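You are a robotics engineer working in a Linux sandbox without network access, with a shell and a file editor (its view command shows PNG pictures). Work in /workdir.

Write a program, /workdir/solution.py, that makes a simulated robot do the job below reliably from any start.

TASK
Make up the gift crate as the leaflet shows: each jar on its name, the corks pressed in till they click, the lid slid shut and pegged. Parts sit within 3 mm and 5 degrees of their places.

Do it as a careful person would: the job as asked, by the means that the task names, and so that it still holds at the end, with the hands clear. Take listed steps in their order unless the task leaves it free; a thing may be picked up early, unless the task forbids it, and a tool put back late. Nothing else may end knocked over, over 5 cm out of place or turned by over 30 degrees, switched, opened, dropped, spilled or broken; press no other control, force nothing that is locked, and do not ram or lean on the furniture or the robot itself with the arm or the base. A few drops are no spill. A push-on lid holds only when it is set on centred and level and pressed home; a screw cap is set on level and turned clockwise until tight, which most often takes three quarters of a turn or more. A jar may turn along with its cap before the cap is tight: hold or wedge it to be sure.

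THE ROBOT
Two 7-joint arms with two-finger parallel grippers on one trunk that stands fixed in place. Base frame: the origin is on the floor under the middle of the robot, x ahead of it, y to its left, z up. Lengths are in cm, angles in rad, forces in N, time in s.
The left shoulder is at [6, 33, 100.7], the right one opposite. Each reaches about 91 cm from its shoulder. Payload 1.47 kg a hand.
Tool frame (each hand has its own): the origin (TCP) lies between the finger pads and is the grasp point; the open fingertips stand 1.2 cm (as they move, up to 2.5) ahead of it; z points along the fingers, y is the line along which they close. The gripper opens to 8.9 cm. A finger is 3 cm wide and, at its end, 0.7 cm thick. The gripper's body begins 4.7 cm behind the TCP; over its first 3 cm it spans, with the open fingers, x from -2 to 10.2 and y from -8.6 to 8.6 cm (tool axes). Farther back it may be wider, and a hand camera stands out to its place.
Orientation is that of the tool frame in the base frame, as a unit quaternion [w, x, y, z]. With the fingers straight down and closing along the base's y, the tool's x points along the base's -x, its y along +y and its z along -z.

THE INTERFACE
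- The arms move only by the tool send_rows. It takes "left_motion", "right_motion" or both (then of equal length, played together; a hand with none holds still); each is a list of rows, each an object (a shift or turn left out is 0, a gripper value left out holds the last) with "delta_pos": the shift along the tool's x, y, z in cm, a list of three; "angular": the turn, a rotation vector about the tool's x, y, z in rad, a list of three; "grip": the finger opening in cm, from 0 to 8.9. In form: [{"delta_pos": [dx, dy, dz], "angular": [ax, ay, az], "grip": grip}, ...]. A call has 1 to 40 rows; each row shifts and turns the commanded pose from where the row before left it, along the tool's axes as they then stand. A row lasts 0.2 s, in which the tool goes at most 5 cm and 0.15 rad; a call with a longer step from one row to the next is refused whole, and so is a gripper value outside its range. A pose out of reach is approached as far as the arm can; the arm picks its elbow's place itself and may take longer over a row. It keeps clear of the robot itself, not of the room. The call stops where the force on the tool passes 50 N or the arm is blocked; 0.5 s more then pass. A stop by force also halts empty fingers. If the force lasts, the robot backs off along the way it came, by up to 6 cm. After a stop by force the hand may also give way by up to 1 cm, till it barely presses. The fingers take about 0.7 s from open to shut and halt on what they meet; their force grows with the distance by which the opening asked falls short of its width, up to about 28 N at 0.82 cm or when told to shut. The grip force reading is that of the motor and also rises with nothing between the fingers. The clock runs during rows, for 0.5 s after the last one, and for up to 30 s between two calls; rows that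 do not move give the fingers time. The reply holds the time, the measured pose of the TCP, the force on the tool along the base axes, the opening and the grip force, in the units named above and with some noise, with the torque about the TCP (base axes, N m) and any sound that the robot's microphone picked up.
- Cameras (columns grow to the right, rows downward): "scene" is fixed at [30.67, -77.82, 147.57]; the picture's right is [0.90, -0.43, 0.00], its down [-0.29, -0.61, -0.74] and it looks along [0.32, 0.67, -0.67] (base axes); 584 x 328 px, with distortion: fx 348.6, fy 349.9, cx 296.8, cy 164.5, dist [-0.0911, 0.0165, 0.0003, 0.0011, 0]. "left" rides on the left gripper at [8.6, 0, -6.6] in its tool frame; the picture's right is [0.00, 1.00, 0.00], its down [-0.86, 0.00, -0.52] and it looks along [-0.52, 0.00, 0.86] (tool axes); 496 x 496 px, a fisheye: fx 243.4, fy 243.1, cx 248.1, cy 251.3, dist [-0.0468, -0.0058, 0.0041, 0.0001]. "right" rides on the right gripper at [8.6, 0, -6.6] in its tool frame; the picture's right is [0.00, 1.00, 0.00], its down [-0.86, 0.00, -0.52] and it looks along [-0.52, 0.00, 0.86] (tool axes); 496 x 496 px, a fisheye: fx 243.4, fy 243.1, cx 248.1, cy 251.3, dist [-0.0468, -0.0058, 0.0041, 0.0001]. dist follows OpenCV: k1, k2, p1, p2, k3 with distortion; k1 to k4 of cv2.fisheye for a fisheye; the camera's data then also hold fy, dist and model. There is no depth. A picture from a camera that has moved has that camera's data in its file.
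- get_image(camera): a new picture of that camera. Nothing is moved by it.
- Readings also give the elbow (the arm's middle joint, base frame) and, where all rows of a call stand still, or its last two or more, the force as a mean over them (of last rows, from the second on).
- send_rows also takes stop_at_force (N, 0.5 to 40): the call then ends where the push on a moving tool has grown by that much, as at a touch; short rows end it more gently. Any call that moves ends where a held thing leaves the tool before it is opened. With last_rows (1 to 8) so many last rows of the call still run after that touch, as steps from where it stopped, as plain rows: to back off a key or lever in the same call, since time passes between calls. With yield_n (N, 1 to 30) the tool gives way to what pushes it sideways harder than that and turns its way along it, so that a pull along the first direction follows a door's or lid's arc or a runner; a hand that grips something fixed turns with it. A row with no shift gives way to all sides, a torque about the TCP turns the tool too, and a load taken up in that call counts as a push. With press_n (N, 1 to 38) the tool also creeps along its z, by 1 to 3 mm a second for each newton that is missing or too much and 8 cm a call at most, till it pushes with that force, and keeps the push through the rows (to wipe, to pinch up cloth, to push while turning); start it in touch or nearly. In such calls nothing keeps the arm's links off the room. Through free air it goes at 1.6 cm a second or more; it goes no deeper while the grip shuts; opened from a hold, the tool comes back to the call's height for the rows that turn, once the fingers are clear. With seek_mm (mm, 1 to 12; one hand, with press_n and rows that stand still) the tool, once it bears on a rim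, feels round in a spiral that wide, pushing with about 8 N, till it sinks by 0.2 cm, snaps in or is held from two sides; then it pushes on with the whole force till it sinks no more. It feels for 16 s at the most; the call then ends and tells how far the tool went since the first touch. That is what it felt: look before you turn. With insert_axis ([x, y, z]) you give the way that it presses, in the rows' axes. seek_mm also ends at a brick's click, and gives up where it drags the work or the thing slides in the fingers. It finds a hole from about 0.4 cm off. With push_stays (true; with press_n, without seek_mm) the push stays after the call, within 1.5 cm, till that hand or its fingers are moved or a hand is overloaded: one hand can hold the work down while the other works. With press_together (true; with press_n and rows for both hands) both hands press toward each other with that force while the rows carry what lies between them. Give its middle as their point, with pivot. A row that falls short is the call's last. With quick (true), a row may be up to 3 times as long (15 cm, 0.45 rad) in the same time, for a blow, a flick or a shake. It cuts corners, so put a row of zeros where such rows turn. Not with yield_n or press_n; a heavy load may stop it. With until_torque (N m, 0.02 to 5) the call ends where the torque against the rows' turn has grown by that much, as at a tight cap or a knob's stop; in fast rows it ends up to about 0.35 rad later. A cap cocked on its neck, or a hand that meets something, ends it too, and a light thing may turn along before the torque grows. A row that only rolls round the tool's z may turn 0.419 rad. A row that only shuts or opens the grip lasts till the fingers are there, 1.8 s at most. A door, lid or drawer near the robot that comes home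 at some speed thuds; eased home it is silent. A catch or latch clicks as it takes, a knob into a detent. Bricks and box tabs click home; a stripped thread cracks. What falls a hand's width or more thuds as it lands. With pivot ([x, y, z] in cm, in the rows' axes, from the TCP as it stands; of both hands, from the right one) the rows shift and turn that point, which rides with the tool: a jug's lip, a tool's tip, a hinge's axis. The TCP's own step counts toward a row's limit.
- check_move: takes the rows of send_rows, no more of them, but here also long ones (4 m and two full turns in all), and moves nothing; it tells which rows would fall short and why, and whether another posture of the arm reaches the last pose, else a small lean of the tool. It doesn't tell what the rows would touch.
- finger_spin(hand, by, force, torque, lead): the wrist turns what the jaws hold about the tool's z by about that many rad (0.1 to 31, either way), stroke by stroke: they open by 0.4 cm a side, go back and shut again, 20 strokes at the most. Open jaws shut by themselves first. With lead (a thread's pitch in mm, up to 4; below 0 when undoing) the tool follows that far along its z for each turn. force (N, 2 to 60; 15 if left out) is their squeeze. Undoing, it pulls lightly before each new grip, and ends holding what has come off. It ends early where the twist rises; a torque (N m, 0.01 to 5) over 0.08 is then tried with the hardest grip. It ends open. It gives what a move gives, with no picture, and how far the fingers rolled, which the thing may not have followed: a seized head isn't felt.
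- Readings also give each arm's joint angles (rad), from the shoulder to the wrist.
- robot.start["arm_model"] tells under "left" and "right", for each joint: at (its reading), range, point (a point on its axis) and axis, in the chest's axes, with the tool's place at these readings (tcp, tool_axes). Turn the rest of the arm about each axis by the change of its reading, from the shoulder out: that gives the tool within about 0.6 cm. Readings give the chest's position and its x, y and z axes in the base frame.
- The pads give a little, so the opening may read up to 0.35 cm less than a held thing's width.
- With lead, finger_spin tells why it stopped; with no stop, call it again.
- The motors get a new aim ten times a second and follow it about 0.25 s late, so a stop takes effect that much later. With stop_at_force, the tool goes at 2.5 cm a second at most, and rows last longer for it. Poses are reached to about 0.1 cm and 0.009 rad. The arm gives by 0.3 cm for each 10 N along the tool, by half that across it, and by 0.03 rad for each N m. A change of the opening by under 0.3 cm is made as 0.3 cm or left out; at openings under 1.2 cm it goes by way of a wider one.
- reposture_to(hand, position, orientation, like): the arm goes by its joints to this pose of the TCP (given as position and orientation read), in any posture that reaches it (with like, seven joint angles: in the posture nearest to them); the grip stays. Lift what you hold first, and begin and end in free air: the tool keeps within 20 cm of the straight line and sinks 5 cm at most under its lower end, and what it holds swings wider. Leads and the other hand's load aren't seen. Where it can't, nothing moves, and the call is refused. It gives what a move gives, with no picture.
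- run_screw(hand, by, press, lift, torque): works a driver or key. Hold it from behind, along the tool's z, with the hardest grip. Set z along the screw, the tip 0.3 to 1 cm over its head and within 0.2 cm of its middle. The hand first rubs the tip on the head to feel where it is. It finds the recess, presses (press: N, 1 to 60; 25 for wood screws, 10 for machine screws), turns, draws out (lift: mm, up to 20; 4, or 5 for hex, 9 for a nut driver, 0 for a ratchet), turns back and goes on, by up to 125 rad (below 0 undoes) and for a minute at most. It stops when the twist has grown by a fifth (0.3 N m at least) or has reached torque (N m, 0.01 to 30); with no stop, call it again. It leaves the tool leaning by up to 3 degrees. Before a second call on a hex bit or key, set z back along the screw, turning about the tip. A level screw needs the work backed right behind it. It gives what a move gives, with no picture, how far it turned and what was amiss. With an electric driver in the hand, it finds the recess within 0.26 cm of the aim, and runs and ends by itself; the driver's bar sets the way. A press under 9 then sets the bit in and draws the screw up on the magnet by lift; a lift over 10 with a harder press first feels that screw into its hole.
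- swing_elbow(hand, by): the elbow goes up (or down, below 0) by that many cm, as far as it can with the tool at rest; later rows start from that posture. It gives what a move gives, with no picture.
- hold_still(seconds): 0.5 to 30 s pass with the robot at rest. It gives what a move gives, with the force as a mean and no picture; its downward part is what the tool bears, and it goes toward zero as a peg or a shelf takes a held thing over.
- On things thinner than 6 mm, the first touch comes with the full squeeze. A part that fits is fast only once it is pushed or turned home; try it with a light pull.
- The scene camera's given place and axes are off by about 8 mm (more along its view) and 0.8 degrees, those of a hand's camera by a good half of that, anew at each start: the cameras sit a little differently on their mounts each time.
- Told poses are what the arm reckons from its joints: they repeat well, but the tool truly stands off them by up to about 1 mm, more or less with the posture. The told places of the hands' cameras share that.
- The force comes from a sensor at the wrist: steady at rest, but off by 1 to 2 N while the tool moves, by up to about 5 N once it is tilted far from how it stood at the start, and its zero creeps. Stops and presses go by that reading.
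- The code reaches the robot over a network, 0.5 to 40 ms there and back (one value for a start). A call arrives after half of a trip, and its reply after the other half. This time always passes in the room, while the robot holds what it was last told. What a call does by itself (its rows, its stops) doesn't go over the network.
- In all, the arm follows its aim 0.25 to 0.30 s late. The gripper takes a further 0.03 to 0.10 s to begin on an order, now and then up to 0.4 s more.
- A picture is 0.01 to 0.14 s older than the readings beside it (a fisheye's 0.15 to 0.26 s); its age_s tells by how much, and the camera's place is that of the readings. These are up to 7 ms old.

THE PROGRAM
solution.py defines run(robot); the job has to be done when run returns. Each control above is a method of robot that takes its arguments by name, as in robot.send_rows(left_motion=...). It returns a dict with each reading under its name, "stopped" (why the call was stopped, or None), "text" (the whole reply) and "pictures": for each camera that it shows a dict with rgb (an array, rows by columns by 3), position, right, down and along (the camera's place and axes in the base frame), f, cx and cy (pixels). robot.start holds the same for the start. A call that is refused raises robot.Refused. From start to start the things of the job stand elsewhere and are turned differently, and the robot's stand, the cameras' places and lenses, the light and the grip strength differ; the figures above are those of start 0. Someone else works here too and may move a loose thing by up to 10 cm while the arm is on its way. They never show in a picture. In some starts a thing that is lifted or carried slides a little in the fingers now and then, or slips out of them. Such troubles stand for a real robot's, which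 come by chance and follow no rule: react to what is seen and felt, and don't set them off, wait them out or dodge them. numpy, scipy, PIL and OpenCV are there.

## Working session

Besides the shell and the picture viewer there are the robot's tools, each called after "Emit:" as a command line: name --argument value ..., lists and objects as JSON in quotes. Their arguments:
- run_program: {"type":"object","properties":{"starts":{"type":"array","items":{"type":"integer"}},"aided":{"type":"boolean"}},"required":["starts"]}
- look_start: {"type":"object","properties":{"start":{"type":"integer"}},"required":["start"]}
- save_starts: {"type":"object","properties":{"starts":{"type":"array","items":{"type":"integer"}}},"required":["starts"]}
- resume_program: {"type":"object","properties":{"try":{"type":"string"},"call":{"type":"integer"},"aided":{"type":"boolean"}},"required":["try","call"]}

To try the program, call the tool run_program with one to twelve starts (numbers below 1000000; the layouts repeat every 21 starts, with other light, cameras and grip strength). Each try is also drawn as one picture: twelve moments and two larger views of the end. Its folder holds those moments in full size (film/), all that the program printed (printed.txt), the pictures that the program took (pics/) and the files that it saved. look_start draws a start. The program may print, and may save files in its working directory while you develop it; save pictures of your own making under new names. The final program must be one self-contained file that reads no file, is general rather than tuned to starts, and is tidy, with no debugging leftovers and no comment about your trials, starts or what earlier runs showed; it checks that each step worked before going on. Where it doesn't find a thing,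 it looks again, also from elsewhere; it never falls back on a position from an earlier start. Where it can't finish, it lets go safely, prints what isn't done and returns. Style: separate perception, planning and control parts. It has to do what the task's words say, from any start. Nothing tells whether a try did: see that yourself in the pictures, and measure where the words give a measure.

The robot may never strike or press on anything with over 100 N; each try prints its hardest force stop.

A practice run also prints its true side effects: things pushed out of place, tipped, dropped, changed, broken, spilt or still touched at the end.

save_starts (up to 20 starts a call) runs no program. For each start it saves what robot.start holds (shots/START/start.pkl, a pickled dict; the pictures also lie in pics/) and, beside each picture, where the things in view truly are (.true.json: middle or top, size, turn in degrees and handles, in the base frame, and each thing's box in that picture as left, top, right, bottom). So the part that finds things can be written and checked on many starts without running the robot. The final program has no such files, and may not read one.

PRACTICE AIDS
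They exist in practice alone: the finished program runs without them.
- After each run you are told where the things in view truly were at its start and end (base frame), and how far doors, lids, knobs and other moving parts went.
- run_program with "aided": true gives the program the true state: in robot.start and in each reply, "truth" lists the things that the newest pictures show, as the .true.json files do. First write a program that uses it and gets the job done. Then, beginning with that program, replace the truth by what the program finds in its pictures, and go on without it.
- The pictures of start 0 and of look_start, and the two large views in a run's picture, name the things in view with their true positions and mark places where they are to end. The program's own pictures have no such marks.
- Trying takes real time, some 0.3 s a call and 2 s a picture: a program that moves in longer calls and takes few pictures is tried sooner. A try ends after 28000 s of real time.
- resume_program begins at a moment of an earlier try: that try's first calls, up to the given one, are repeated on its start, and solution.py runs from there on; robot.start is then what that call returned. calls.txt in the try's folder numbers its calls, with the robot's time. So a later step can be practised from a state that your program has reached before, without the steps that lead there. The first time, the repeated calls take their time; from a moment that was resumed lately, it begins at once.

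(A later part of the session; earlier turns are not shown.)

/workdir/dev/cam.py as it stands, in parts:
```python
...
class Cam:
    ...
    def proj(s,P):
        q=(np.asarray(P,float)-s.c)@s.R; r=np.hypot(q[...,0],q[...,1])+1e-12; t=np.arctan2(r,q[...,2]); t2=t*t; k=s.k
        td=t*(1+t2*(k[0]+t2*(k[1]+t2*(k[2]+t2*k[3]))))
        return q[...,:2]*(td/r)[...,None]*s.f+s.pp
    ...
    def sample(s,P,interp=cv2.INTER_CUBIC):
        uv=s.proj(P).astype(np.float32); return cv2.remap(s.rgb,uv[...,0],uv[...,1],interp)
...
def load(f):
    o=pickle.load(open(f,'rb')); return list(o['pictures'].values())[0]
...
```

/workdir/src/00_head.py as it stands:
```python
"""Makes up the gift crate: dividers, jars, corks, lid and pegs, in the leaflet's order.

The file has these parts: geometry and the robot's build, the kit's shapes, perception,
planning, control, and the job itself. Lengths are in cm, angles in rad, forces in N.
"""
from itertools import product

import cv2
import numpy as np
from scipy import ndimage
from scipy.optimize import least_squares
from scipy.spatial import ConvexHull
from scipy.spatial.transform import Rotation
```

Emit:
run_program --starts '[1]' --aided true

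```text
start 1: the program ran to its end; ended at 62 s after 36 calls; force stops 0; side effects: none; picture: runs/006_start1/film.png
truly, at the start (base frame, cm): gift crate middle [71.7, -4.4, 77.7], turned -91.0 degrees; long divider middle [54.5, -3.1, 76.2], turned -85.0 degrees; short divider middle [56.9, -29.3, 76.2], turned 2.0 degrees; short divider middle [57.0, -33.7, 76.2], turned 2.0 degrees; short divider middle [57.2, -38.0, 76.2], turned 2.0 degrees; pesto jar middle [82.6, 34.6, 76.6], turned -65.0 degrees; olive jar middle [85.7, 21.7, 76.6], turned -64.0 degrees; pepper jar middle [78.5, 24.0, 76.6], turned -97.0 degrees; honey jar middle [74.9, 15.7, 76.6], turned -105.0 degrees; salt jar middle [74.0, 33.4, 76.1], turned -101.0 degrees; chilli jar middle [66.7, 28.6, 76.1], turned -97.0 degrees; juniper jar middle [65.9, 21.0, 76.1], turned -94.0 degrees; saffron jar middle [67.3, 14.6, 76.1], turned -106.0 degrees; sliding lid middle [72.8, -37.5, 75.0], turned -92.0 degrees; lid peg middle [55.5, -49.2, 76.6], turned -89.0 degrees; lid peg middle [59.5, -49.2, 76.6], turned -89.0 degrees
truly, at the end (base frame, cm): gift crate middle [71.7, -4.4, 77.7], turned -91.0 degrees; long divider middle [54.5, -3.1, 76.2], turned -85.0 degrees; short divider middle [56.9, -29.3, 76.2], turned 2.0 degrees; short divider middle [57.0, -33.7, 76.2], turned 2.0 degrees; short divider middle [57.2, -38.0, 76.2], turned 2.0 degrees; pesto jar middle [82.6, 34.6, 76.6], turned -65.0 degrees; olive jar middle [85.7, 21.7, 76.6], turned -64.0 degrees; pepper jar middle [78.5, 24.0, 76.6], turned -97.0 degrees; honey jar middle [74.9, 15.7, 76.6], turned -105.0 degrees; salt jar middle [74.0, 33.4, 76.1], turned -101.0 degrees; chilli jar middle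 [66.7, 28.6, 76.1], turned -97.0 degrees; juniper jar middle [65.9, 21.0, 76.1], turned -94.0 degrees; saffron jar middle [67.3, 14.6, 76.1], turned -106.0 degrees; sliding lid middle [72.8, -37.5, 75.0], turned -92.0 degrees; lid peg middle [55.5, -49.2, 76.6], turned -89.0 degrees; lid peg middle [59.5, -49.2, 76.6], turned -89.0 degrees
3.5 [0.056, 0.133, -0.248, 1.93, 0.066, 0.986, -0.227] [58.03 42.06 95.99]
6.8 [0.101, 0.134, -0.295, 1.932, 0.07, 0.986, -0.223] [ 58.   -42.04  95.95]
right ov1 st 46.7 [-0.06  0.07  0.02] [0.162, 0.237, -0.229, 1.946, 0.122, 0.618, -0.138] None [ 8.67  0.01 -6.58]
right ov2 st 38.7 [ 0.01 -0.05  0.02] [0.264, 0.147, -0.204, 2.274, 0.031, 0.464, 0.04] None [ 8.65  0.02 -6.57]
right ov3 st 46.7 [-0.01  0.05 -0.08] [0.545, 0.316, -0.047, 1.937, -0.12, 0.646, 0.414] None [ 8.7   0.03 -6.54]
right c0 st 51.6 [0.01 0.01 0.02] [0.511, 0.431, -0.084, 1.696, -0.168, 0.553, 0.393] None [ 8.64  0.   -6.54]
right c1 st 42.8 [ 0.02 -0.   -0.06] [0.922, 0.48, -0.572, 2.077, -0.545, -0.073, 0.88] None [ 8.64  0.06 -6.54]
right c2 st 52.7 [ 0.06 -0.02 -0.06] [-0.208, 0.691, 0.752, 1.625, -0.49, 0.674, -0.894] None [ 8.6  0.  -6.6]
right c3 st 52.3 [-0.05 -0.01  0.08] [0.602, 0.541, -0.094, 1.653, -0.546, 0.73, 2.121] None [ 8.66 -0.01 -6.55]
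right c4 st 58.2 [-0.02  0.01 -0.08] [0.239, 0.742, 0.284, 1.314, -0.382, 0.892, 0.644] None [ 8.66  0.01 -6.56]
left ov1 st 46.9 [ 0.04 -0.01 -0.02] [0.232, 0.279, -0.154, 1.927, -0.002, 0.506, 0.099] None [ 8.72 -0.21 -6.66]
left ov2 st 39.4 [-0.   -0.05 -0.06] [0.318, 0.115, -0.133, 2.251, -0.07, 0.511, 0.244] None [ 8.68 -0.22 -6.65]
left ov3 st 48.4 [ 0.03  0.03 -0.06] [0.23, 0.517, -0.134, 1.857, -0.045, 0.209, 0.176] None [ 8.72 -0.17 -6.69]
left c0 st 54.8 [-0.05 -0.04  0.12] [0.668, 0.548, -0.122, 1.538, -0.178, 0.56, 0.447] None [ 8.65 -0.2  -6.68]
left c1 st 47.5 [ 0.08  0.07 -0.01] [0.935, 0.579, -0.443, 1.883, -0.414, 0.035, 0.794] None [ 8.66 -0.2  -6.67]
left c2 st 55.5 [-0.07 -0.   -0.01] [0.021, 0.761, 0.639, 1.491, -0.382, 0.621, -0.873] None [ 8.5  -0.07 -6.71]
left c3 st 52.6 [-0.   -0.03  0.08] [0.799, 0.602, -0.269, 1.646, -0.297, 0.508, 1.883] None [ 8.86 -0.01 -6.63]
left c4 st 59.6 [-0.04 -0.05 -0.09] [0.482, 0.815, 0.133, 1.204, -0.302, 0.826, 0.553] None [ 8.66 -0.2  -6.67]
```

```bash
cd /workdir; sed -i 's/^        print(h.side,tag.*$//; s/; print(H\[s\].reply.*$//' dev/collect.py; cat src/00_head.py src/10_geometry.py src/50_control.py dev/collect.py > solution.py
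```

```text
(no output)
```

Emit:
run_program --starts '[3,4,5,6,7,8,10,12,16,18]' --aided true

```text
start 3: the program ran to its end; ended at 62 s after 36 calls; force stops 0; side effects: none; picture: runs/007_start3/film.png
truly, at the start (base frame, cm): gift crate middle [71.7, -4.9, 77.7], turned -105.0 degrees; long divider middle [54.2, -2.1, 76.2], turned -82.0 degrees; short divider middle [57.6, -27.5, 76.2], turned 3.0 degrees; short divider middle [57.8, -31.9, 76.2], turned 3.0 degrees; short divider middle [58.1, -36.3, 76.2], turned 3.0 degrees; pesto jar middle [83.9, 26.5, 76.6], turned -113.0 degrees; olive jar middle [83.4, 19.2, 76.6], turned -78.0 degrees; pepper jar middle [76.6, 23.5, 76.6], turned -87.0 degrees; honey jar middle [76.5, 16.3, 76.6], turned -83.0 degrees; salt jar middle [76.3, 38.5, 76.1], turned -74.0 degrees; chilli jar middle [67.0, 29.0, 76.1], turned -117.0 degrees; juniper jar middle [69.4, 21.2, 76.1], turned -99.0 degrees; saffron jar middle [66.1, 14.7, 76.1], turned -90.0 degrees; sliding lid middle [77.0, -39.4, 75.0], turned -89.0 degrees; lid peg middle [54.1, -47.3, 76.6], turned -120.0 degrees; lid peg middle [57.6, -49.3, 76.6], turned -120.0 degrees
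truly, at the end (base frame, cm): gift crate middle [71.7, -4.9, 77.7], turned -105.0 degrees; long divider middle [54.2, -2.1, 76.2], turned -82.0 degrees; short divider middle [57.6, -27.5, 76.2], turned 3.0 degrees; short divider middle [57.8, -31.9, 76.2], turned 3.0 degrees; short divider middle [58.1, -36.3, 76.2], turned 3.0 degrees; pesto jar middle [83.9, 26.5, 76.6], turned -113.0 degrees; olive jar middle [83.4, 19.2, 76.6], turned -78.0 degrees; pepper jar middle [76.6, 23.5, 76.6], turned -87.0 degrees; honey jar middle [76.5, 16.3, 76.6], turned -83.0 degrees; salt jar middle [76.3, 38.5, 76.1], turned -74.0 degrees; chilli jar middle [67.0, 29.0, 76.1], turned -117.0 degrees; juniper jar middle [69.4, 21.2, 76.1], turned -99.0 degrees; saffron jar middle [66.1, 14.7, 76.1], turned -90.0 degrees; sliding lid middle [77.0, -39.4, 75.0], turned -89.0 degrees; lid peg middle [54.1, -47.3, 76.6], turned -120.0 degrees; lid peg middle [57.6, -49.3, 76.6], turned -120.0 degrees

start 4: the program ran to its end; ended at 62 s after 36 calls; force stops 0; side effects: none; picture: runs/007_start4/film.png
truly, at the start (base frame, cm): gift crate middle [72.3, -4.8, 77.7], turned -91.0 degrees; long divider middle [60.5, -5.9, 76.2], turned -91.0 degrees; short divider middle [58.0, -24.3, 76.2], turned -2.0 degrees; short divider middle [57.9, -28.7, 76.2], turned -2.0 degrees; short divider middle [57.7, -33.1, 76.2], turned -2.0 degrees; pesto jar middle [77.4, 36.2, 76.6], turned -70.0 degrees; olive jar middle [77.7, 28.9, 76.6], turned -84.0 degrees; pepper jar middle [74.8, 22.3, 76.6], turned -76.0 degrees; honey jar middle [80.4, 14.8, 76.6], turned -84.0 degrees; salt jar middle [66.3, 37.9, 76.1], turned -86.0 degrees; chilli jar middle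 [66.2, 29.1, 76.1], turned -86.0 degrees; juniper jar middle [66.6, 21.4, 76.1], turned -93.0 degrees; saffron jar middle [73.3, 13.6, 76.1], turned -87.0 degrees; sliding lid middle [81.3, -39.0, 75.0], turned -95.0 degrees; lid peg middle [57.5, -48.9, 76.6], turned -80.0 degrees; lid peg middle [61.4, -48.2, 76.6], turned -80.0 degrees
truly, at the end (base frame, cm): gift crate middle [72.3, -4.8, 77.7], turned -91.0 degrees; long divider middle [60.5, -5.9, 76.2], turned -91.0 degrees; short divider middle [58.0, -24.3, 76.2], turned -2.0 degrees; short divider middle [57.9, -28.7, 76.2], turned -2.0 degrees; short divider middle [57.7, -33.1, 76.2], turned -2.0 degrees; pesto jar middle [77.4, 36.2, 76.6], turned -70.0 degrees; olive jar middle [77.7, 28.9, 76.6], turned -84.0 degrees; pepper jar middle [74.8, 22.3, 76.6], turned -76.0 degrees; honey jar middle [80.4, 14.8, 76.6], turned -84.0 degrees; salt jar middle [66.3, 37.9, 76.1], turned -86.0 degrees; chilli jar middle [66.2, 29.1, 76.1], turned -86.0 degrees; juniper jar middle [66.6, 21.4, 76.1], turned -93.0 degrees; saffron jar middle [73.3, 13.6, 76.1], turned -87.0 degrees; sliding lid middle [81.3, -39.0, 75.0], turned -95.0 degrees; lid peg middle [57.5, -48.9, 76.6], turned -80.0 degrees; lid peg middle [61.4, -48.2, 76.6], turned -80.0 degrees

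start 5: the program ran to its end; ended at 61 s after 36 calls; force stops 0; side effects: none; picture: runs/007_start5/film.png
truly, at the start (base frame, cm): gift crate middle [75.6, -3.9, 77.7], turned -97.0 degrees; long divider middle [60.2, -8.0, 76.2], turned -87.0 degrees; short divider middle [56.9, -25.4, 76.2], turned 4.0 degrees; short divider middle [57.3, -29.8, 76.2], turned 4.0 degrees; short divider middle [57.6, -34.1, 76.2], turned 4.0 degrees; pesto jar middle [86.3, 38.5, 76.6], turned -77.0 degrees; olive jar middle [77.4, 33.0, 76.6], turned -88.0 degrees; pepper jar middle [83.4, 20.0, 76.6], turned -81.0 degrees; honey jar middle [74.2, 19.3, 76.6], turned -101.0 degrees; salt jar middle [76.8, 39.6, 76.1], turned -106.0 degrees; chilli jar middle [66.5, 33.7, 76.1], turned -95.0 degrees; juniper jar middle [67.4, 21.8, 76.1], turned -66.0 degrees; saffron jar middle [66.1, 15.2, 76.1], turned -93.0 degrees; sliding lid middle [72.9, -39.4, 75.0], turned -90.0 degrees; lid peg middle [58.3, -50.4, 76.6], turned -81.0 degrees; lid peg middle [62.2, -49.8, 76.6], turned -81.0 degrees
truly, at the end (base frame, cm): gift crate middle [75.6, -3.9, 77.7], turned -97.0 degrees; long divider middle [60.2, -8.0, 76.2], turned -87.0 degrees; short divider middle [56.9, -25.4, 76.2], turned 4.0 degrees; short divider middle [57.3, -29.8, 76.2], turned 4.0 degrees; short divider middle [57.6, -34.1, 76.2], turned 4.0 degrees; pesto jar middle [86.3, 38.5, 76.6], turned -77.0 degrees; olive jar middle [77.4, 33.0, 76.6], turned -88.0 degrees; pepper jar middle [83.4, 20.0, 76.6], turned -81.0 degrees; honey jar middle [74.2, 19.3, 76.6], turned -101.0 degrees; salt jar middle [76.8, 39.6, 76.1], turned -106.0 degrees; chilli jar middle [66.5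, 33.7, 76.1], turned -95.0 degrees; juniper jar middle [67.4, 21.8, 76.1], turned -66.0 degrees; saffron jar middle [66.1, 15.2, 76.1], turned -93.0 degrees; sliding lid middle [72.9, -39.4, 75.0], turned -90.0 degrees; lid peg middle [58.3, -50.4, 76.6], turned -81.0 degrees; lid peg middle [62.2, -49.8, 76.6], turned -81.0 degrees

start 6: the program ran to its end; ended at 61 s after 36 calls; force stops 0; side effects: none; picture: runs/007_start6/film.png
truly, at the start (base frame, cm): gift crate middle [70.8, -3.1, 77.7], turned -90.0 degrees; long divider middle [55.8, -3.3, 76.2], turned -101.0 degrees; short divider middle [58.5, -28.4, 76.2], turned 0.0 degrees; short divider middle [58.5, -32.8, 76.2], turned 0.0 degrees; short divider middle [58.4, -37.2, 76.2], turned 0.0 degrees; pesto jar middle [86.0, 28.1, 76.6], turned -114.0 degrees; olive jar middle [78.7, 32.9, 76.6], turned -116.0 degrees; pepper jar middle [85.7, 18.1, 76.6], turned -81.0 degrees; honey jar middle [74.7, 19.3, 76.6], turned -69.0 degrees; salt jar middle [67.9, 38.2, 76.1], turned -110.0 degrees; chilli jar middle [67.1, 29.2, 76.1], turned -63.0 degrees; juniper jar middle [74.5, 26.1, 76.1], turned -83.0 degrees; saffron jar middle [67.2, 19.8, 76.1], turned -85.0 degrees; sliding lid middle [73.6, -37.1, 75.0], turned -91.0 degrees; lid peg middle [56.1, -49.4, 76.6], turned -80.0 degrees; lid peg middle [60.0, -48.7, 76.6], turned -80.0 degrees
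truly, at the end (base frame, cm): gift crate middle [70.8, -3.1, 77.7], turned -90.0 degrees; long divider middle [55.8, -3.3, 76.2], turned -101.0 degrees; short divider middle [58.5, -28.4, 76.2], turned 0.0 degrees; short divider middle [58.5, -32.8, 76.2], turned 0.0 degrees; short divider middle [58.4, -37.2, 76.2], turned 0.0 degrees; pesto jar middle [86.0, 28.1, 76.6], turned -114.0 degrees; olive jar middle [78.7, 32.9, 76.6], turned -116.0 degrees; pepper jar middle [85.7, 18.1, 76.6], turned -81.0 degrees; honey jar middle [74.7, 19.3, 76.6], turned -69.0 degrees; salt jar middle [67.9, 38.2, 76.1], turned -110.0 degrees; chilli jar middle [67.1, 29.2, 76.1], turned -63.0 degrees; juniper jar middle [74.5, 26.1, 76.1], turned -83.0 degrees; saffron jar middle [67.2, 19.8, 76.1], turned -85.0 degrees; sliding lid middle [73.6, -37.1, 75.0], turned -91.0 degrees; lid peg middle [56.1, -49.4, 76.6], turned -80.0 degrees; lid peg middle [60.0, -48.7, 76.6], turned -80.0 degrees

start 7: the program ran to its end; ended at 61 s after 36 calls; force stops 0; side effects: none; picture: runs/007_start7/film.png
truly, at the start (base frame, cm): gift crate middle [71.5, -3.6, 77.7], turned -85.0 degrees; long divider middle [55.9, -1.8, 76.2], turned -91.0 degrees; short divider middle [58.0, -28.8, 76.2], turned 1.0 degrees; short divider middle [58.1, -33.2, 76.2], turned 1.0 degrees; short divider middle [58.2, -37.6, 76.2], turned 1.0 degrees; pesto jar middle [75.4, 39.2, 76.6], turned -124.0 degrees; olive jar middle [78.6, 29.4, 76.6], turned -56.0 degrees; pepper jar middle [79.3, 21.2, 76.6], turned -88.0 degrees; honey jar middle [78.5, 15.2, 76.6], turned -98.0 degrees; salt jar middle [66.9, 37.6, 76.1], turned -96.0 degrees; chilli jar middle [71.0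, 30.8, 76.1], turned -103.0 degrees; juniper jar middle [70.7, 21.7, 76.1], turned -77.0 degrees; saffron jar middle [70.1, 15.5, 76.1], turned -88.0 degrees; sliding lid middle [75.2, -40.4, 75.0], turned -94.0 degrees; lid peg middle [55.6, -47.0, 76.6], turned -59.0 degrees; lid peg middle [59.0, -45.0, 76.6], turned -59.0 degrees
truly, at the end (base frame, cm): gift crate middle [71.5, -3.6, 77.7], turned -85.0 degrees; long divider middle [55.9, -1.8, 76.2], turned -91.0 degrees; short divider middle [58.0, -28.8, 76.2], turned 1.0 degrees; short divider middle [58.1, -33.2, 76.2], turned 1.0 degrees; short divider middle [58.2, -37.6, 76.2], turned 1.0 degrees; pesto jar middle [75.4, 39.2, 76.6], turned -124.0 degrees; olive jar middle [78.6, 29.4, 76.6], turned -56.0 degrees; pepper jar middle [79.3, 21.2, 76.6], turned -88.0 degrees; honey jar middle [78.5, 15.2, 76.6], turned -98.0 degrees; salt jar middle [66.9, 37.6, 76.1], turned -96.0 degrees; chilli jar middle [71.0, 30.8, 76.1], turned -103.0 degrees; juniper jar middle [70.7, 21.7, 76.1], turned -77.0 degrees; saffron jar middle [70.1, 15.5, 76.1], turned -88.0 degrees; sliding lid middle [75.2, -40.4, 75.0], turned -94.0 degrees; lid peg middle [55.6, -47.0, 76.6], turned -59.0 degrees; lid peg middle [59.0, -45.0, 76.6], turned -59.0 degrees

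start 8: the program ran to its end; ended at 62 s after 36 calls; force stops 0; side effects: none; picture: runs/007_start8/film.png
truly, at the start (base frame, cm): gift crate middle [72.2, -4.2, 77.7], turned -88.0 degrees; long divider middle [57.1, -9.1, 76.2], turned -67.0 degrees; short divider middle [58.1, -27.1, 76.2], turned -2.0 degrees; short divider middle [57.9, -31.5, 76.2], turned -2.0 degrees; short divider middle [57.7, -35.9, 76.2], turned -2.0 degrees; pesto jar middle [83.6, 35.3, 76.6], turned -98.0 degrees; olive jar middle [74.6, 33.8, 76.6], turned -97.0 degrees; pepper jar middle [77.9, 26.2, 76.6], turned -77.0 degrees; honey jar middle [74.6, 17.8, 76.6], turned -63.0 degrees; salt jar middle [67.2, 40.8, 76.1], turned -112.0 degrees; chilli jar middle [67.0, 30.6, 76.1], turned -108.0 degrees; juniper jar middle [67.4, 22.0, 76.1], turned -91.0 degrees; saffron jar middle [66.3, 14.7, 76.1], turned -109.0 degrees; sliding lid middle [74.1, -38.1, 75.0], turned -90.0 degrees; lid peg middle [57.2, -48.8, 76.6], turned -68.0 degrees; lid peg middle [60.9, -47.3, 76.6], turned -68.0 degrees
truly, at the end (base frame, cm): gift crate middle [72.2, -4.2, 77.7], turned -88.0 degrees; long divider middle [57.1, -9.1, 76.2], turned -67.0 degrees; short divider middle [58.1, -27.1, 76.2], turned -2.0 degrees; short divider middle [57.9, -31.5, 76.2], turned -2.0 degrees; short divider middle [57.7, -35.9, 76.2], turned -2.0 degrees; pesto jar middle [83.6, 35.3, 76.6], turned -98.0 degrees; olive jar middle [74.6, 33.8, 76.6], turned -97.0 degrees; pepper jar middle [77.9, 26.2, 76.6], turned -77.0 degrees; honey jar middle [74.6, 17.8, 76.6], turned -63.0 degrees; salt jar middle [67.2, 40.8, 76.1], turned -112.0 degrees; chilli jar middle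 [67.0, 30.6, 76.1], turned -108.0 degrees; juniper jar middle [67.4, 22.0, 76.1], turned -91.0 degrees; saffron jar middle [66.3, 14.7, 76.1], turned -109.0 degrees; sliding lid middle [74.1, -38.1, 75.0], turned -90.0 degrees; lid peg middle [57.2, -48.8, 76.6], turned -68.0 degrees; lid peg middle [60.9, -47.3, 76.6], turned -68.0 degrees

start 10: the program ran to its end; ended at 62 s after 36 calls; force stops 0; side effects: none; picture: runs/007_start10/film.png
truly, at the start (base frame, cm): gift crate middle [72.0, -4.6, 77.7], turned -93.0 degrees; long divider middle [54.4, -8.2, 76.2], turned -98.0 degrees; short divider middle [57.0, -27.6, 76.2], turned 4.0 degrees; short divider middle [57.3, -32.0, 76.2], turned 4.0 degrees; short divider middle [57.6, -36.4, 76.2], turned 4.0 degrees; pesto jar middle [83.4, 34.5, 76.6], turned -68.0 degrees; olive jar middle [82.5, 20.8, 76.6], turned -70.0 degrees; pepper jar middle [75.4, 26.7, 76.6], turned -86.0 degrees; honey jar middle [88.0, 12.6, 76.6], turned -124.0 degrees; salt jar middle [70.3, 38.3, 76.1], turned -119.0 degrees; chilli jar middle [68.7, 28.8, 76.1], turned -74.0 degrees; juniper jar middle [65.9, 21.8, 76.1], turned -70.0 degrees; saffron jar middle [72.7, 19.4, 76.1], turned -107.0 degrees; sliding lid middle [77.1, -37.0, 75.0], turned -89.0 degrees; lid peg middle [57.6, -43.9, 76.6], turned -79.0 degrees; lid peg middle [61.5, -43.1, 76.6], turned -79.0 degrees
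truly, at the end (base frame, cm): gift crate middle [72.0, -4.6, 77.7], turned -93.0 degrees; long divider middle [54.4, -8.2, 76.2], turned -98.0 degrees; short divider middle [57.0, -27.6, 76.2], turned 4.0 degrees; short divider middle [57.3, -32.0, 76.2], turned 4.0 degrees; short divider middle [57.6, -36.4, 76.2], turned 4.0 degrees; pesto jar middle [83.4, 34.5, 76.6], turned -68.0 degrees; olive jar middle [82.5, 20.8, 76.6], turned -70.0 degrees; pepper jar middle [75.4, 26.7, 76.6], turned -86.0 degrees; honey jar middle [88.0, 12.6, 76.6], turned -124.0 degrees; salt jar middle [70.3, 38.3, 76.1], turned -119.0 degrees; chilli jar middle [68.7, 28.8, 76.1], turned -74.0 degrees; juniper jar middle [65.9, 21.8, 76.1], turned -70.0 degrees; saffron jar middle [72.7, 19.4, 76.1], turned -107.0 degrees; sliding lid middle [77.1, -37.0, 75.0], turned -89.0 degrees; lid peg middle [57.6, -43.9, 76.6], turned -79.0 degrees; lid peg middle [61.5, -43.1, 76.6], turned -79.0 degrees

start 12: the program ran to its end; ended at 62 s after 36 calls; force stops 0; side effects: none; picture: runs/007_start12/film.png
truly, at the start (base frame, cm): gift crate middle [72.1, -6.6, 77.7], turned -85.0 degrees; long divider middle [55.9, -10.0, 76.2], turned -101.0 degrees; short divider middle [57.8, -27.1, 76.2], turned 0.0 degrees; short divider middle [57.8, -31.5, 76.2], turned 0.0 degrees; short divider middle [57.9, -35.9, 76.2], turned 0.0 degrees; pesto jar middle [82.5, 32.0, 76.6], turned -79.0 degrees; olive jar middle [85.3, 23.6, 76.6], turned -69.0 degrees; pepper jar middle [74.8, 23.5, 76.6], turned -103.0 degrees; honey jar middle [85.4, 6.0, 76.6], turned -105.0 degrees; salt jar middle [71.8, 41.4, 76.1], turned -69.0 degrees; chilli jar middle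 [75.3, 30.4, 76.1], turned -116.0 degrees; juniper jar middle [67.9, 23.2, 76.1], turned -72.0 degrees; saffron jar middle [71.7, 14.0, 76.1], turned -111.0 degrees; sliding lid middle [75.7, -37.1, 75.0], turned -95.0 degrees; lid peg middle [55.1, -44.6, 76.6], turned -120.0 degrees; lid peg middle [58.6, -46.5, 76.6], turned -120.0 degrees
truly, at the end (base frame, cm): gift crate middle [72.1, -6.6, 77.7], turned -85.0 degrees; long divider middle [55.9, -10.0, 76.2], turned -101.0 degrees; short divider middle [57.8, -27.1, 76.2], turned 0.0 degrees; short divider middle [57.8, -31.5, 76.2], turned 0.0 degrees; short divider middle [57.9, -35.9, 76.2], turned 0.0 degrees; pesto jar middle [82.5, 32.0, 76.6], turned -79.0 degrees; olive jar middle [85.3, 23.6, 76.6], turned -69.0 degrees; pepper jar middle [74.8, 23.5, 76.6], turned -103.0 degrees; honey jar middle [85.4, 6.0, 76.6], turned -105.0 degrees; salt jar middle [71.8, 41.4, 76.1], turned -69.0 degrees; chilli jar middle [75.3, 30.4, 76.1], turned -116.0 degrees; juniper jar middle [67.9, 23.2, 76.1], turned -72.0 degrees; saffron jar middle [71.7, 14.0, 76.1], turned -111.0 degrees; sliding lid middle [75.7, -37.1, 75.0], turned -95.0 degrees; lid peg middle [55.1, -44.6, 76.6], turned -120.0 degrees; lid peg middle [58.6, -46.5, 76.6], turned -120.0 degrees

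start 16: the program ran to its end; ended at 62 s after 36 calls; force stops 0; side effects: none; picture: runs/007_start16/film.png
truly, at the start (base frame, cm): gift crate middle [75.5, -6.4, 77.7], turned -98.0 degrees; long divider middle [59.3, -1.1, 76.2], turned -103.0 degrees; short divider middle [58.5, -24.9, 76.2], turned -6.0 degrees; short divider middle [58.0, -29.2, 76.2], turned -6.0 degrees; short divider middle [57.5, -33.6, 76.2], turned -6.0 degrees; pesto jar middle [85.1, 37.7, 76.6], turned -89.0 degrees; olive jar middle [82.8, 23.1, 76.6], turned -63.0 degrees; pepper jar middle [74.8, 25.9, 76.6], turned -95.0 degrees; honey jar middle [74.1, 17.4, 76.6], turned -73.0 degrees; salt jar middle [76.4, 40.2, 76.1], turned -85.0 degrees; chilli jar middle [67.7, 32.7, 76.1], turned -74.0 degrees; juniper jar middle [68.6, 24.3, 76.1], turned -87.0 degrees; saffron jar middle [65.5, 18.0, 76.1], turned -91.0 degrees; sliding lid middle [75.3, -39.6, 75.0], turned -100.0 degrees; lid peg middle [54.9, -41.1, 76.6], turned -104.0 degrees; lid peg middle [58.7, -42.1, 76.6], turned -104.0 degrees
truly, at the end (base frame, cm): gift crate middle [75.5, -6.4, 77.7], turned -98.0 degrees; long divider middle [59.3, -1.1, 76.2], turned -103.0 degrees; short divider middle [58.5, -24.9, 76.2], turned -6.0 degrees; short divider middle [58.0, -29.2, 76.2], turned -6.0 degrees; short divider middle [57.5, -33.6, 76.2], turned -6.0 degrees; pesto jar middle [85.1, 37.7, 76.6], turned -89.0 degrees; olive jar middle [82.8, 23.1, 76.6], turned -63.0 degrees; pepper jar middle [74.8, 25.9, 76.6], turned -95.0 degrees; honey jar middle [74.1, 17.4, 76.6], turned -73.0 degrees; salt jar middle [76.4, 40.2, 76.1], turned -85.0 degrees; chilli jar middle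 [67.7, 32.7, 76.1], turned -74.0 degrees; juniper jar middle [68.6, 24.3, 76.1], turned -87.0 degrees; saffron jar middle [65.5, 18.0, 76.1], turned -91.0 degrees; sliding lid middle [75.3, -39.6, 75.0], turned -100.0 degrees; lid peg middle [54.9, -41.1, 76.6], turned -104.0 degrees; lid peg middle [58.7, -42.1, 76.6], turned -104.0 degrees

start 18: the program ran to its end; ended at 62 s after 36 calls; force stops 0; side effects: none; picture: runs/007_start18/film.png
truly, at the start (base frame, cm): gift crate middle [72.0, -4.8, 77.7], turned -88.0 degrees; long divider middle [57.6, -7.1, 76.2], turned -95.0 degrees; short divider middle [58.3, -28.9, 76.2], turned -10.0 degrees; short divider middle [57.6, -33.2, 76.2], turned -10.0 degrees; short divider middle [56.9, -37.5, 76.2], turned -10.0 degrees; pesto jar middle [83.5, 30.1, 76.6], turned -94.0 degrees; olive jar middle [74.5, 30.9, 76.6], turned -96.0 degrees; pepper jar middle [81.6, 20.0, 76.6], turned -88.0 degrees; honey jar middle [74.2, 14.8, 76.6], turned -89.0 degrees; salt jar middle [68.2, 40.0, 76.1], turned -99.0 degrees; chilli jar middle [66.9, 31.5, 76.1], turned -88.0 degrees; juniper jar middle [70.1, 23.7, 76.1], turned -88.0 degrees; saffron jar middle [68.1, 16.2, 76.1], turned -83.0 degrees; sliding lid middle [80.9, -38.8, 75.0], turned -90.0 degrees; lid peg middle [56.0, -49.4, 76.6], turned -85.0 degrees; lid peg middle [60.0, -49.1, 76.6], turned -85.0 degrees
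truly, at the end (base frame, cm): gift crate middle [72.0, -4.8, 77.7], turned -88.0 degrees; long divider middle [57.6, -7.1, 76.2], turned -95.0 degrees; short divider middle [58.3, -28.9, 76.2], turned -10.0 degrees; short divider middle [57.6, -33.2, 76.2], turned -10.0 degrees; short divider middle [56.9, -37.5, 76.2], turned -10.0 degrees; pesto jar middle [83.5, 30.1, 76.6], turned -94.0 degrees; olive jar middle [74.5, 30.9, 76.6], turned -96.0 degrees; pepper jar middle [81.6, 20.0, 76.6], turned -88.0 degrees; honey jar middle [74.2, 14.8, 76.6], turned -89.0 degrees; salt jar middle [68.2, 40.0, 76.1], turned -99.0 degrees; chilli jar middle [66.9, 31.5, 76.1], turned -88.0 degrees; juniper jar middle [70.1, 23.7, 76.1], turned -88.0 degrees; saffron jar middle [68.1, 16.2, 76.1], turned -83.0 degrees; sliding lid middle [80.9, -38.8, 75.0], turned -90.0 degrees; lid peg middle [56.0, -49.4, 76.6], turned -85.0 degrees; lid peg middle [60.0, -49.1, 76.6], turned -85.0 degrees
```

```bash
ls /workdir/runs
```

```text
002_start1
003_start0
004_start0
005_start0
006_start1
007_start10
007_start12
007_start16
007_start18
007_start3
007_start4
007_start5
007_start6
007_start7
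007_start8
```

```bash
cd /workdir; rm -f v/a.png; python3 - <<'EOF'
import pickle,cv2,glob,numpy as np
rows=[]
for k,f in enumerate(sorted(glob.glob('runs/00[67]*/data.pkl'))[:8]):
    D=pickle.load(open(f,'rb')); g={(d['side'],d['tag']):d['pic']['rgb'] for d in D}
    rows.append(np.hstack([g['left','ov1'][40:420],g['right',['ov1','ov3','c0','ov2'][k%4]][40:420]]))
im=np.vstack([np.hstack(rows[i:i+2]) for i in range(0,8,2)])
cv2.imwrite('v/a.png',cv2.resize(im[...,::-1],None,fx=0.85,fy=0.85,interpolation=cv2.INTER_AREA))
EOF
```

```text
(no output)
```

View /workdir/v/a.png

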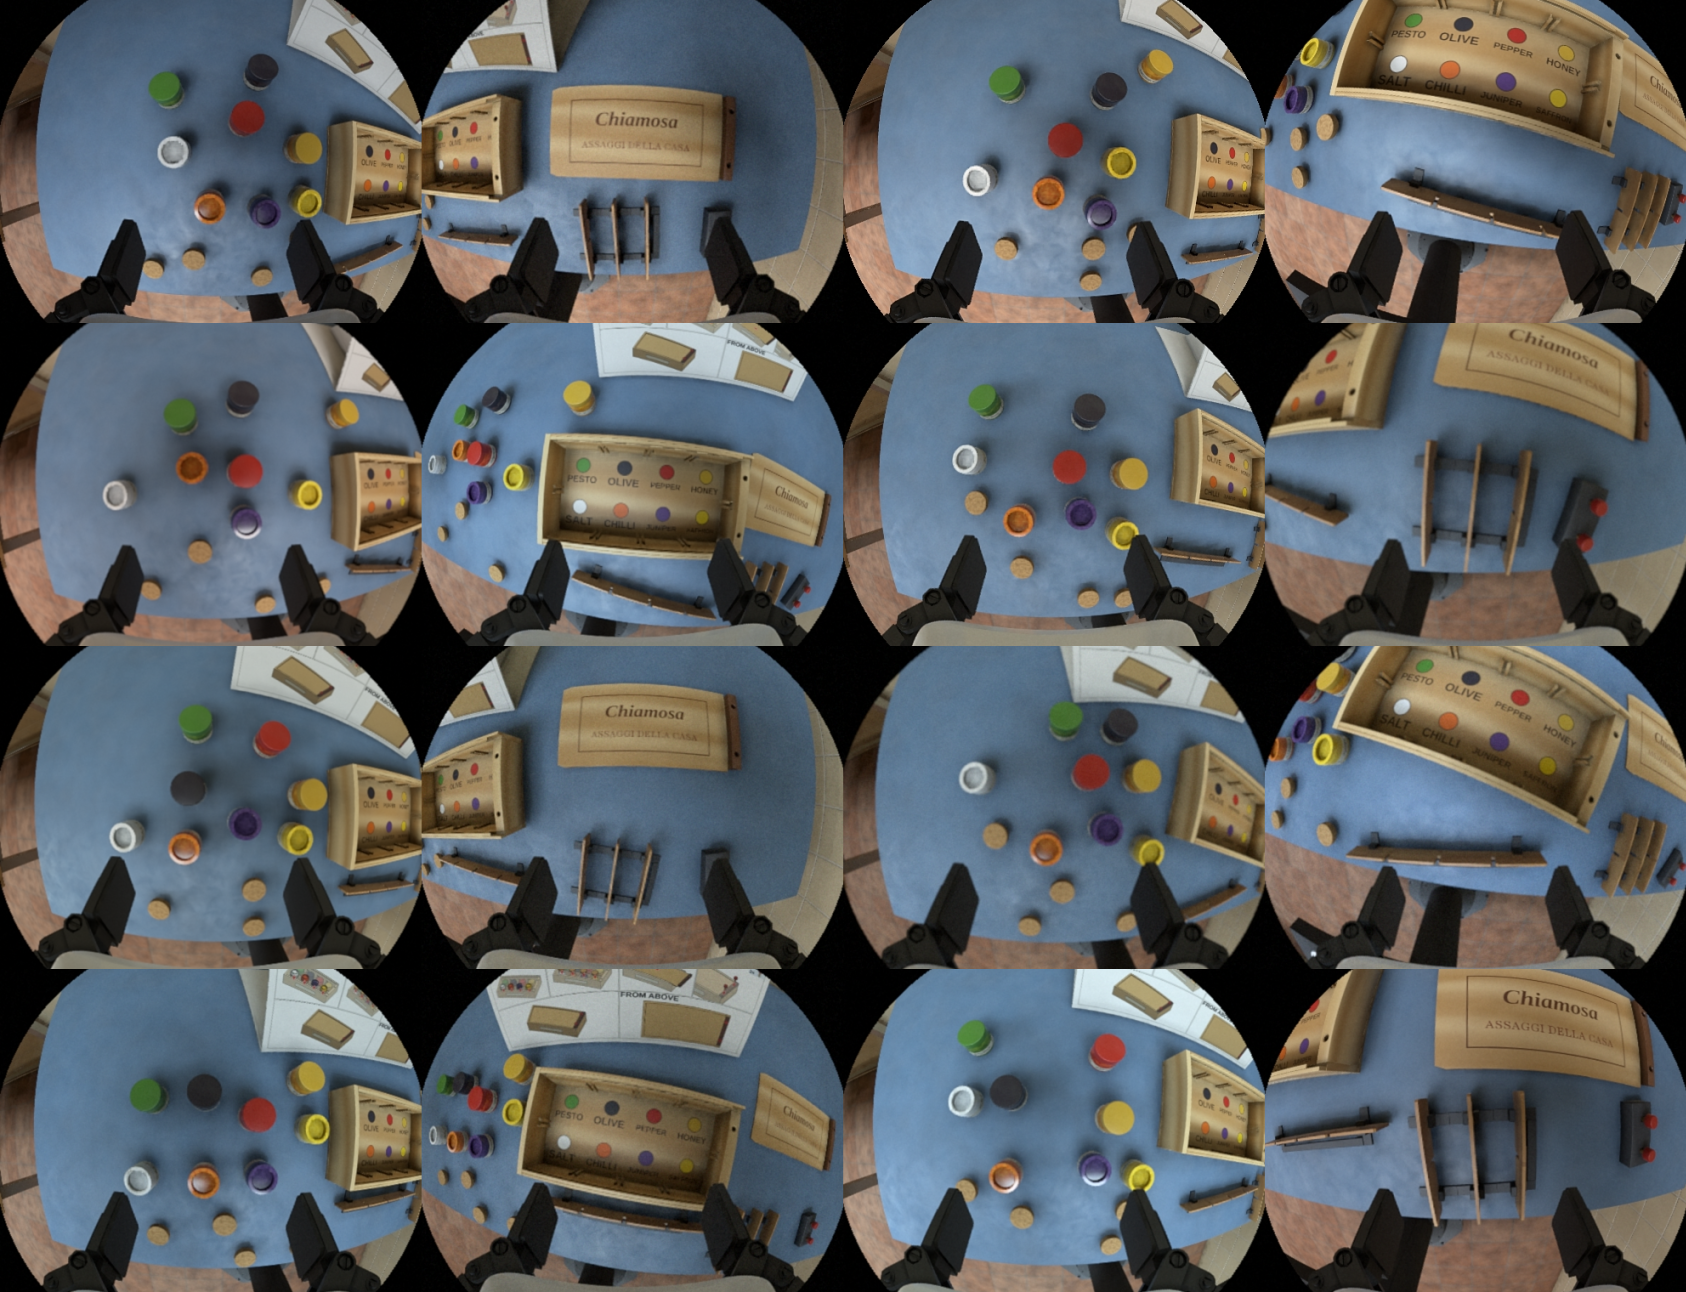

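```bash
cd /workdir; cat > dev/t.py <<'EOF'
from cam import *
import collections
S=collections.defaultdict(list)
def col(c,P,r):
    th=np.linspace(0,6.28,16); G=np.array(P)+np.stack([r*np.cos(th),r*np.sin(th),0*th],1)
    uv=c.proj(G)
    if np.hypot(*(uv-[248,251]).T).max()>200 or uv[:,1].max()>290: return None
    return np.median(c.sample(G[None])[0],0)
for f in sorted(glob.glob('runs/00[67]*/data.pkl')):
    for d in pickle.load(open(f,'rb')):
        c=Cam(d['pic']); T=d['truth'] if isinstance(d['truth'],list) else d['truth']['things']
        im=c.rgb.astype(float); m=(im[...,2]>im[...,0]*1.15)&(im[...,2]>60)&(im[...,1]>im[...,0]); tb=np.median(im[m],0)
        S['table'].append((tb,tb))
        for t in T:
            n=t['name']; P=np.array(t['centre'][:2]+[t['foot_top_z'][1]])
            if n.endswith('jar') and d['side']=='left' and d['tag'][:2]=='ov': v=col(c,P,1.3)
            elif n=='sliding lid' and d['tag']=='ov1': v=col(c,P-[0,0,1.6],5)
            elif n=='lid peg' and d['tag']=='ov2': v=col(c,P-[0,0,.5],.2)
            elif n=='gift crate' and d['tag'] in('c0','c1'):
                a=np.radians(t['yaw']); ex=np.array([np.cos(a),np.sin(a),0]); ey=np.array([-ex[1],ex[0],0])
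                for k,(j,i) in enumerate([(j,i) for j in (1,-1) for i in range(4)]):
                    v=col(c,P-[0,0,6.9]+ex*(6.4*(i-1.5)-.4)+ey*(3.2*j+.8),.2)
                    if v is not None: S['dot%d'%k].append((v,tb))
                v=col(c,P-[0,0,6.9],.5); n='floor'
            else: continue
            if v is not None: S[n].append((v,tb))
def ch(v): l=np.log(v+12); return np.stack([l[:,0]-l[:,1],l[:,2]-l[:,1],l.mean(1)],1)
np.set_printoptions(precision=2,suppress=True)
for n,L in S.items():
    v=np.array([a for a,b in L]); t=np.array([b for a,b in L])
    print('%-12s'%n,len(v),np.median(v,0).astype(int),'abs',np.median(ch(v),0),ch(v).std(0),'rel',np.median(ch(v)-ch(t),0),(ch(v)-ch(t)).std(0))
EOF
python3 dev/t.py
```

```text
table        176 [ 86 109 132] abs [-0.21  0.17  4.78] [0.03 0.02 0.09] rel [0. 0. 0.] [0. 0. 0.]
sliding lid  11 [150 129  93] abs [ 0.15 -0.29  4.91] [0.02 0.03 0.11] rel [ 0.36 -0.49  0.17] [0.01 0.02 0.08]
lid peg      16 [105  40  33] abs [ 0.82 -0.16  4.18] [0.11 0.07 0.11] rel [ 1.03 -0.32 -0.51] [0.11 0.07 0.11]
dot0         44 [ 71 111  49] abs [-0.42 -0.66  4.46] [0.05 0.09 0.14] rel [-0.2  -0.84 -0.3 ] [0.05 0.09 0.11]
dot1         44 [49 48 53] abs [0.   0.08 4.13] [0.03 0.03 0.16] rel [ 0.22 -0.1  -0.65] [0.02 0.02 0.13]
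dot2         44 [143  45  39] abs [ 0.98 -0.12  4.33] [0.07 0.05 0.12] rel [ 1.2  -0.29 -0.43] [0.07 0.04 0.1 ]
dot3         44 [158 133  48] abs [ 0.17 -0.87  4.75] [0.03 0.06 0.14] rel [ 0.38 -1.04 -0.03] [0.01 0.05 0.13]
dot4         36 [178 185 178] abs [-0.03 -0.01  5.27] [0.03 0.03 0.15] rel [ 0.19 -0.19  0.48] [0.01 0.02 0.13]
dot5         43 [150  83  43] abs [ 0.58 -0.48  4.57] [0.06 0.15 0.23] rel [ 0.79 -0.66 -0.22] [0.06 0.15 0.21]
dot6         44 [61 47 84] abs [0.24 0.44 4.32] [0.06 0.05 0.23] rel [ 0.46  0.27 -0.45] [0.06 0.05 0.22]
dot7         41 [147 128  24] abs [ 0.14 -1.28  4.57] [0.03 0.21 0.2 ] rel [ 0.34 -1.47 -0.2 ] [0.02 0.21 0.2 ]
floor        44 [144 122  84] abs [ 0.16 -0.33  4.84] [0.03 0.05 0.17] rel [ 0.38 -0.5   0.04] [0.02 0.04 0.15]
pesto jar    21 [ 71 116  50] abs [-0.41 -0.71  4.49] [0.03 0.04 0.07] rel [-0.19 -0.88 -0.32] [0.02 0.03 0.06]
olive jar    20 [45 44 46] abs [0.03 0.04 4.06] [0.04 0.03 0.12] rel [ 0.24 -0.13 -0.77] [0.02 0.02 0.09]
pepper jar   18 [133  42  32] abs [ 0.96 -0.18  4.25] [0.04 0.03 0.18] rel [ 1.18 -0.36 -0.55] [0.03 0.02 0.12]
honey jar    14 [163 138  52] abs [ 0.18 -0.86  4.78] [0.03 0.05 0.11] rel [ 0.38 -1.04 -0.02] [0.01 0.04 0.07]
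salt jar     15 [158 165 168] abs [-0.05  0.02  5.16] [0.03 0.02 0.12] rel [ 0.17 -0.16  0.34] [0.01 0.01 0.08]
saffron jar  17 [144 127  31] abs [ 0.13 -1.17  4.59] [0.03 0.16 0.19] rel [ 0.33 -1.32 -0.25] [0.02 0.15 0.18]
chilli jar   14 [145  87  31] abs [ 0.5  -0.83  4.48] [0.07 0.08 0.16] rel [ 0.73 -1.   -0.36] [0.05 0.07 0.13]
juniper jar  17 [46 35 69] abs [0.2  0.51 4.11] [0.04 0.07 0.15] rel [ 0.4   0.34 -0.71] [0.04 0.06 0.14]
```

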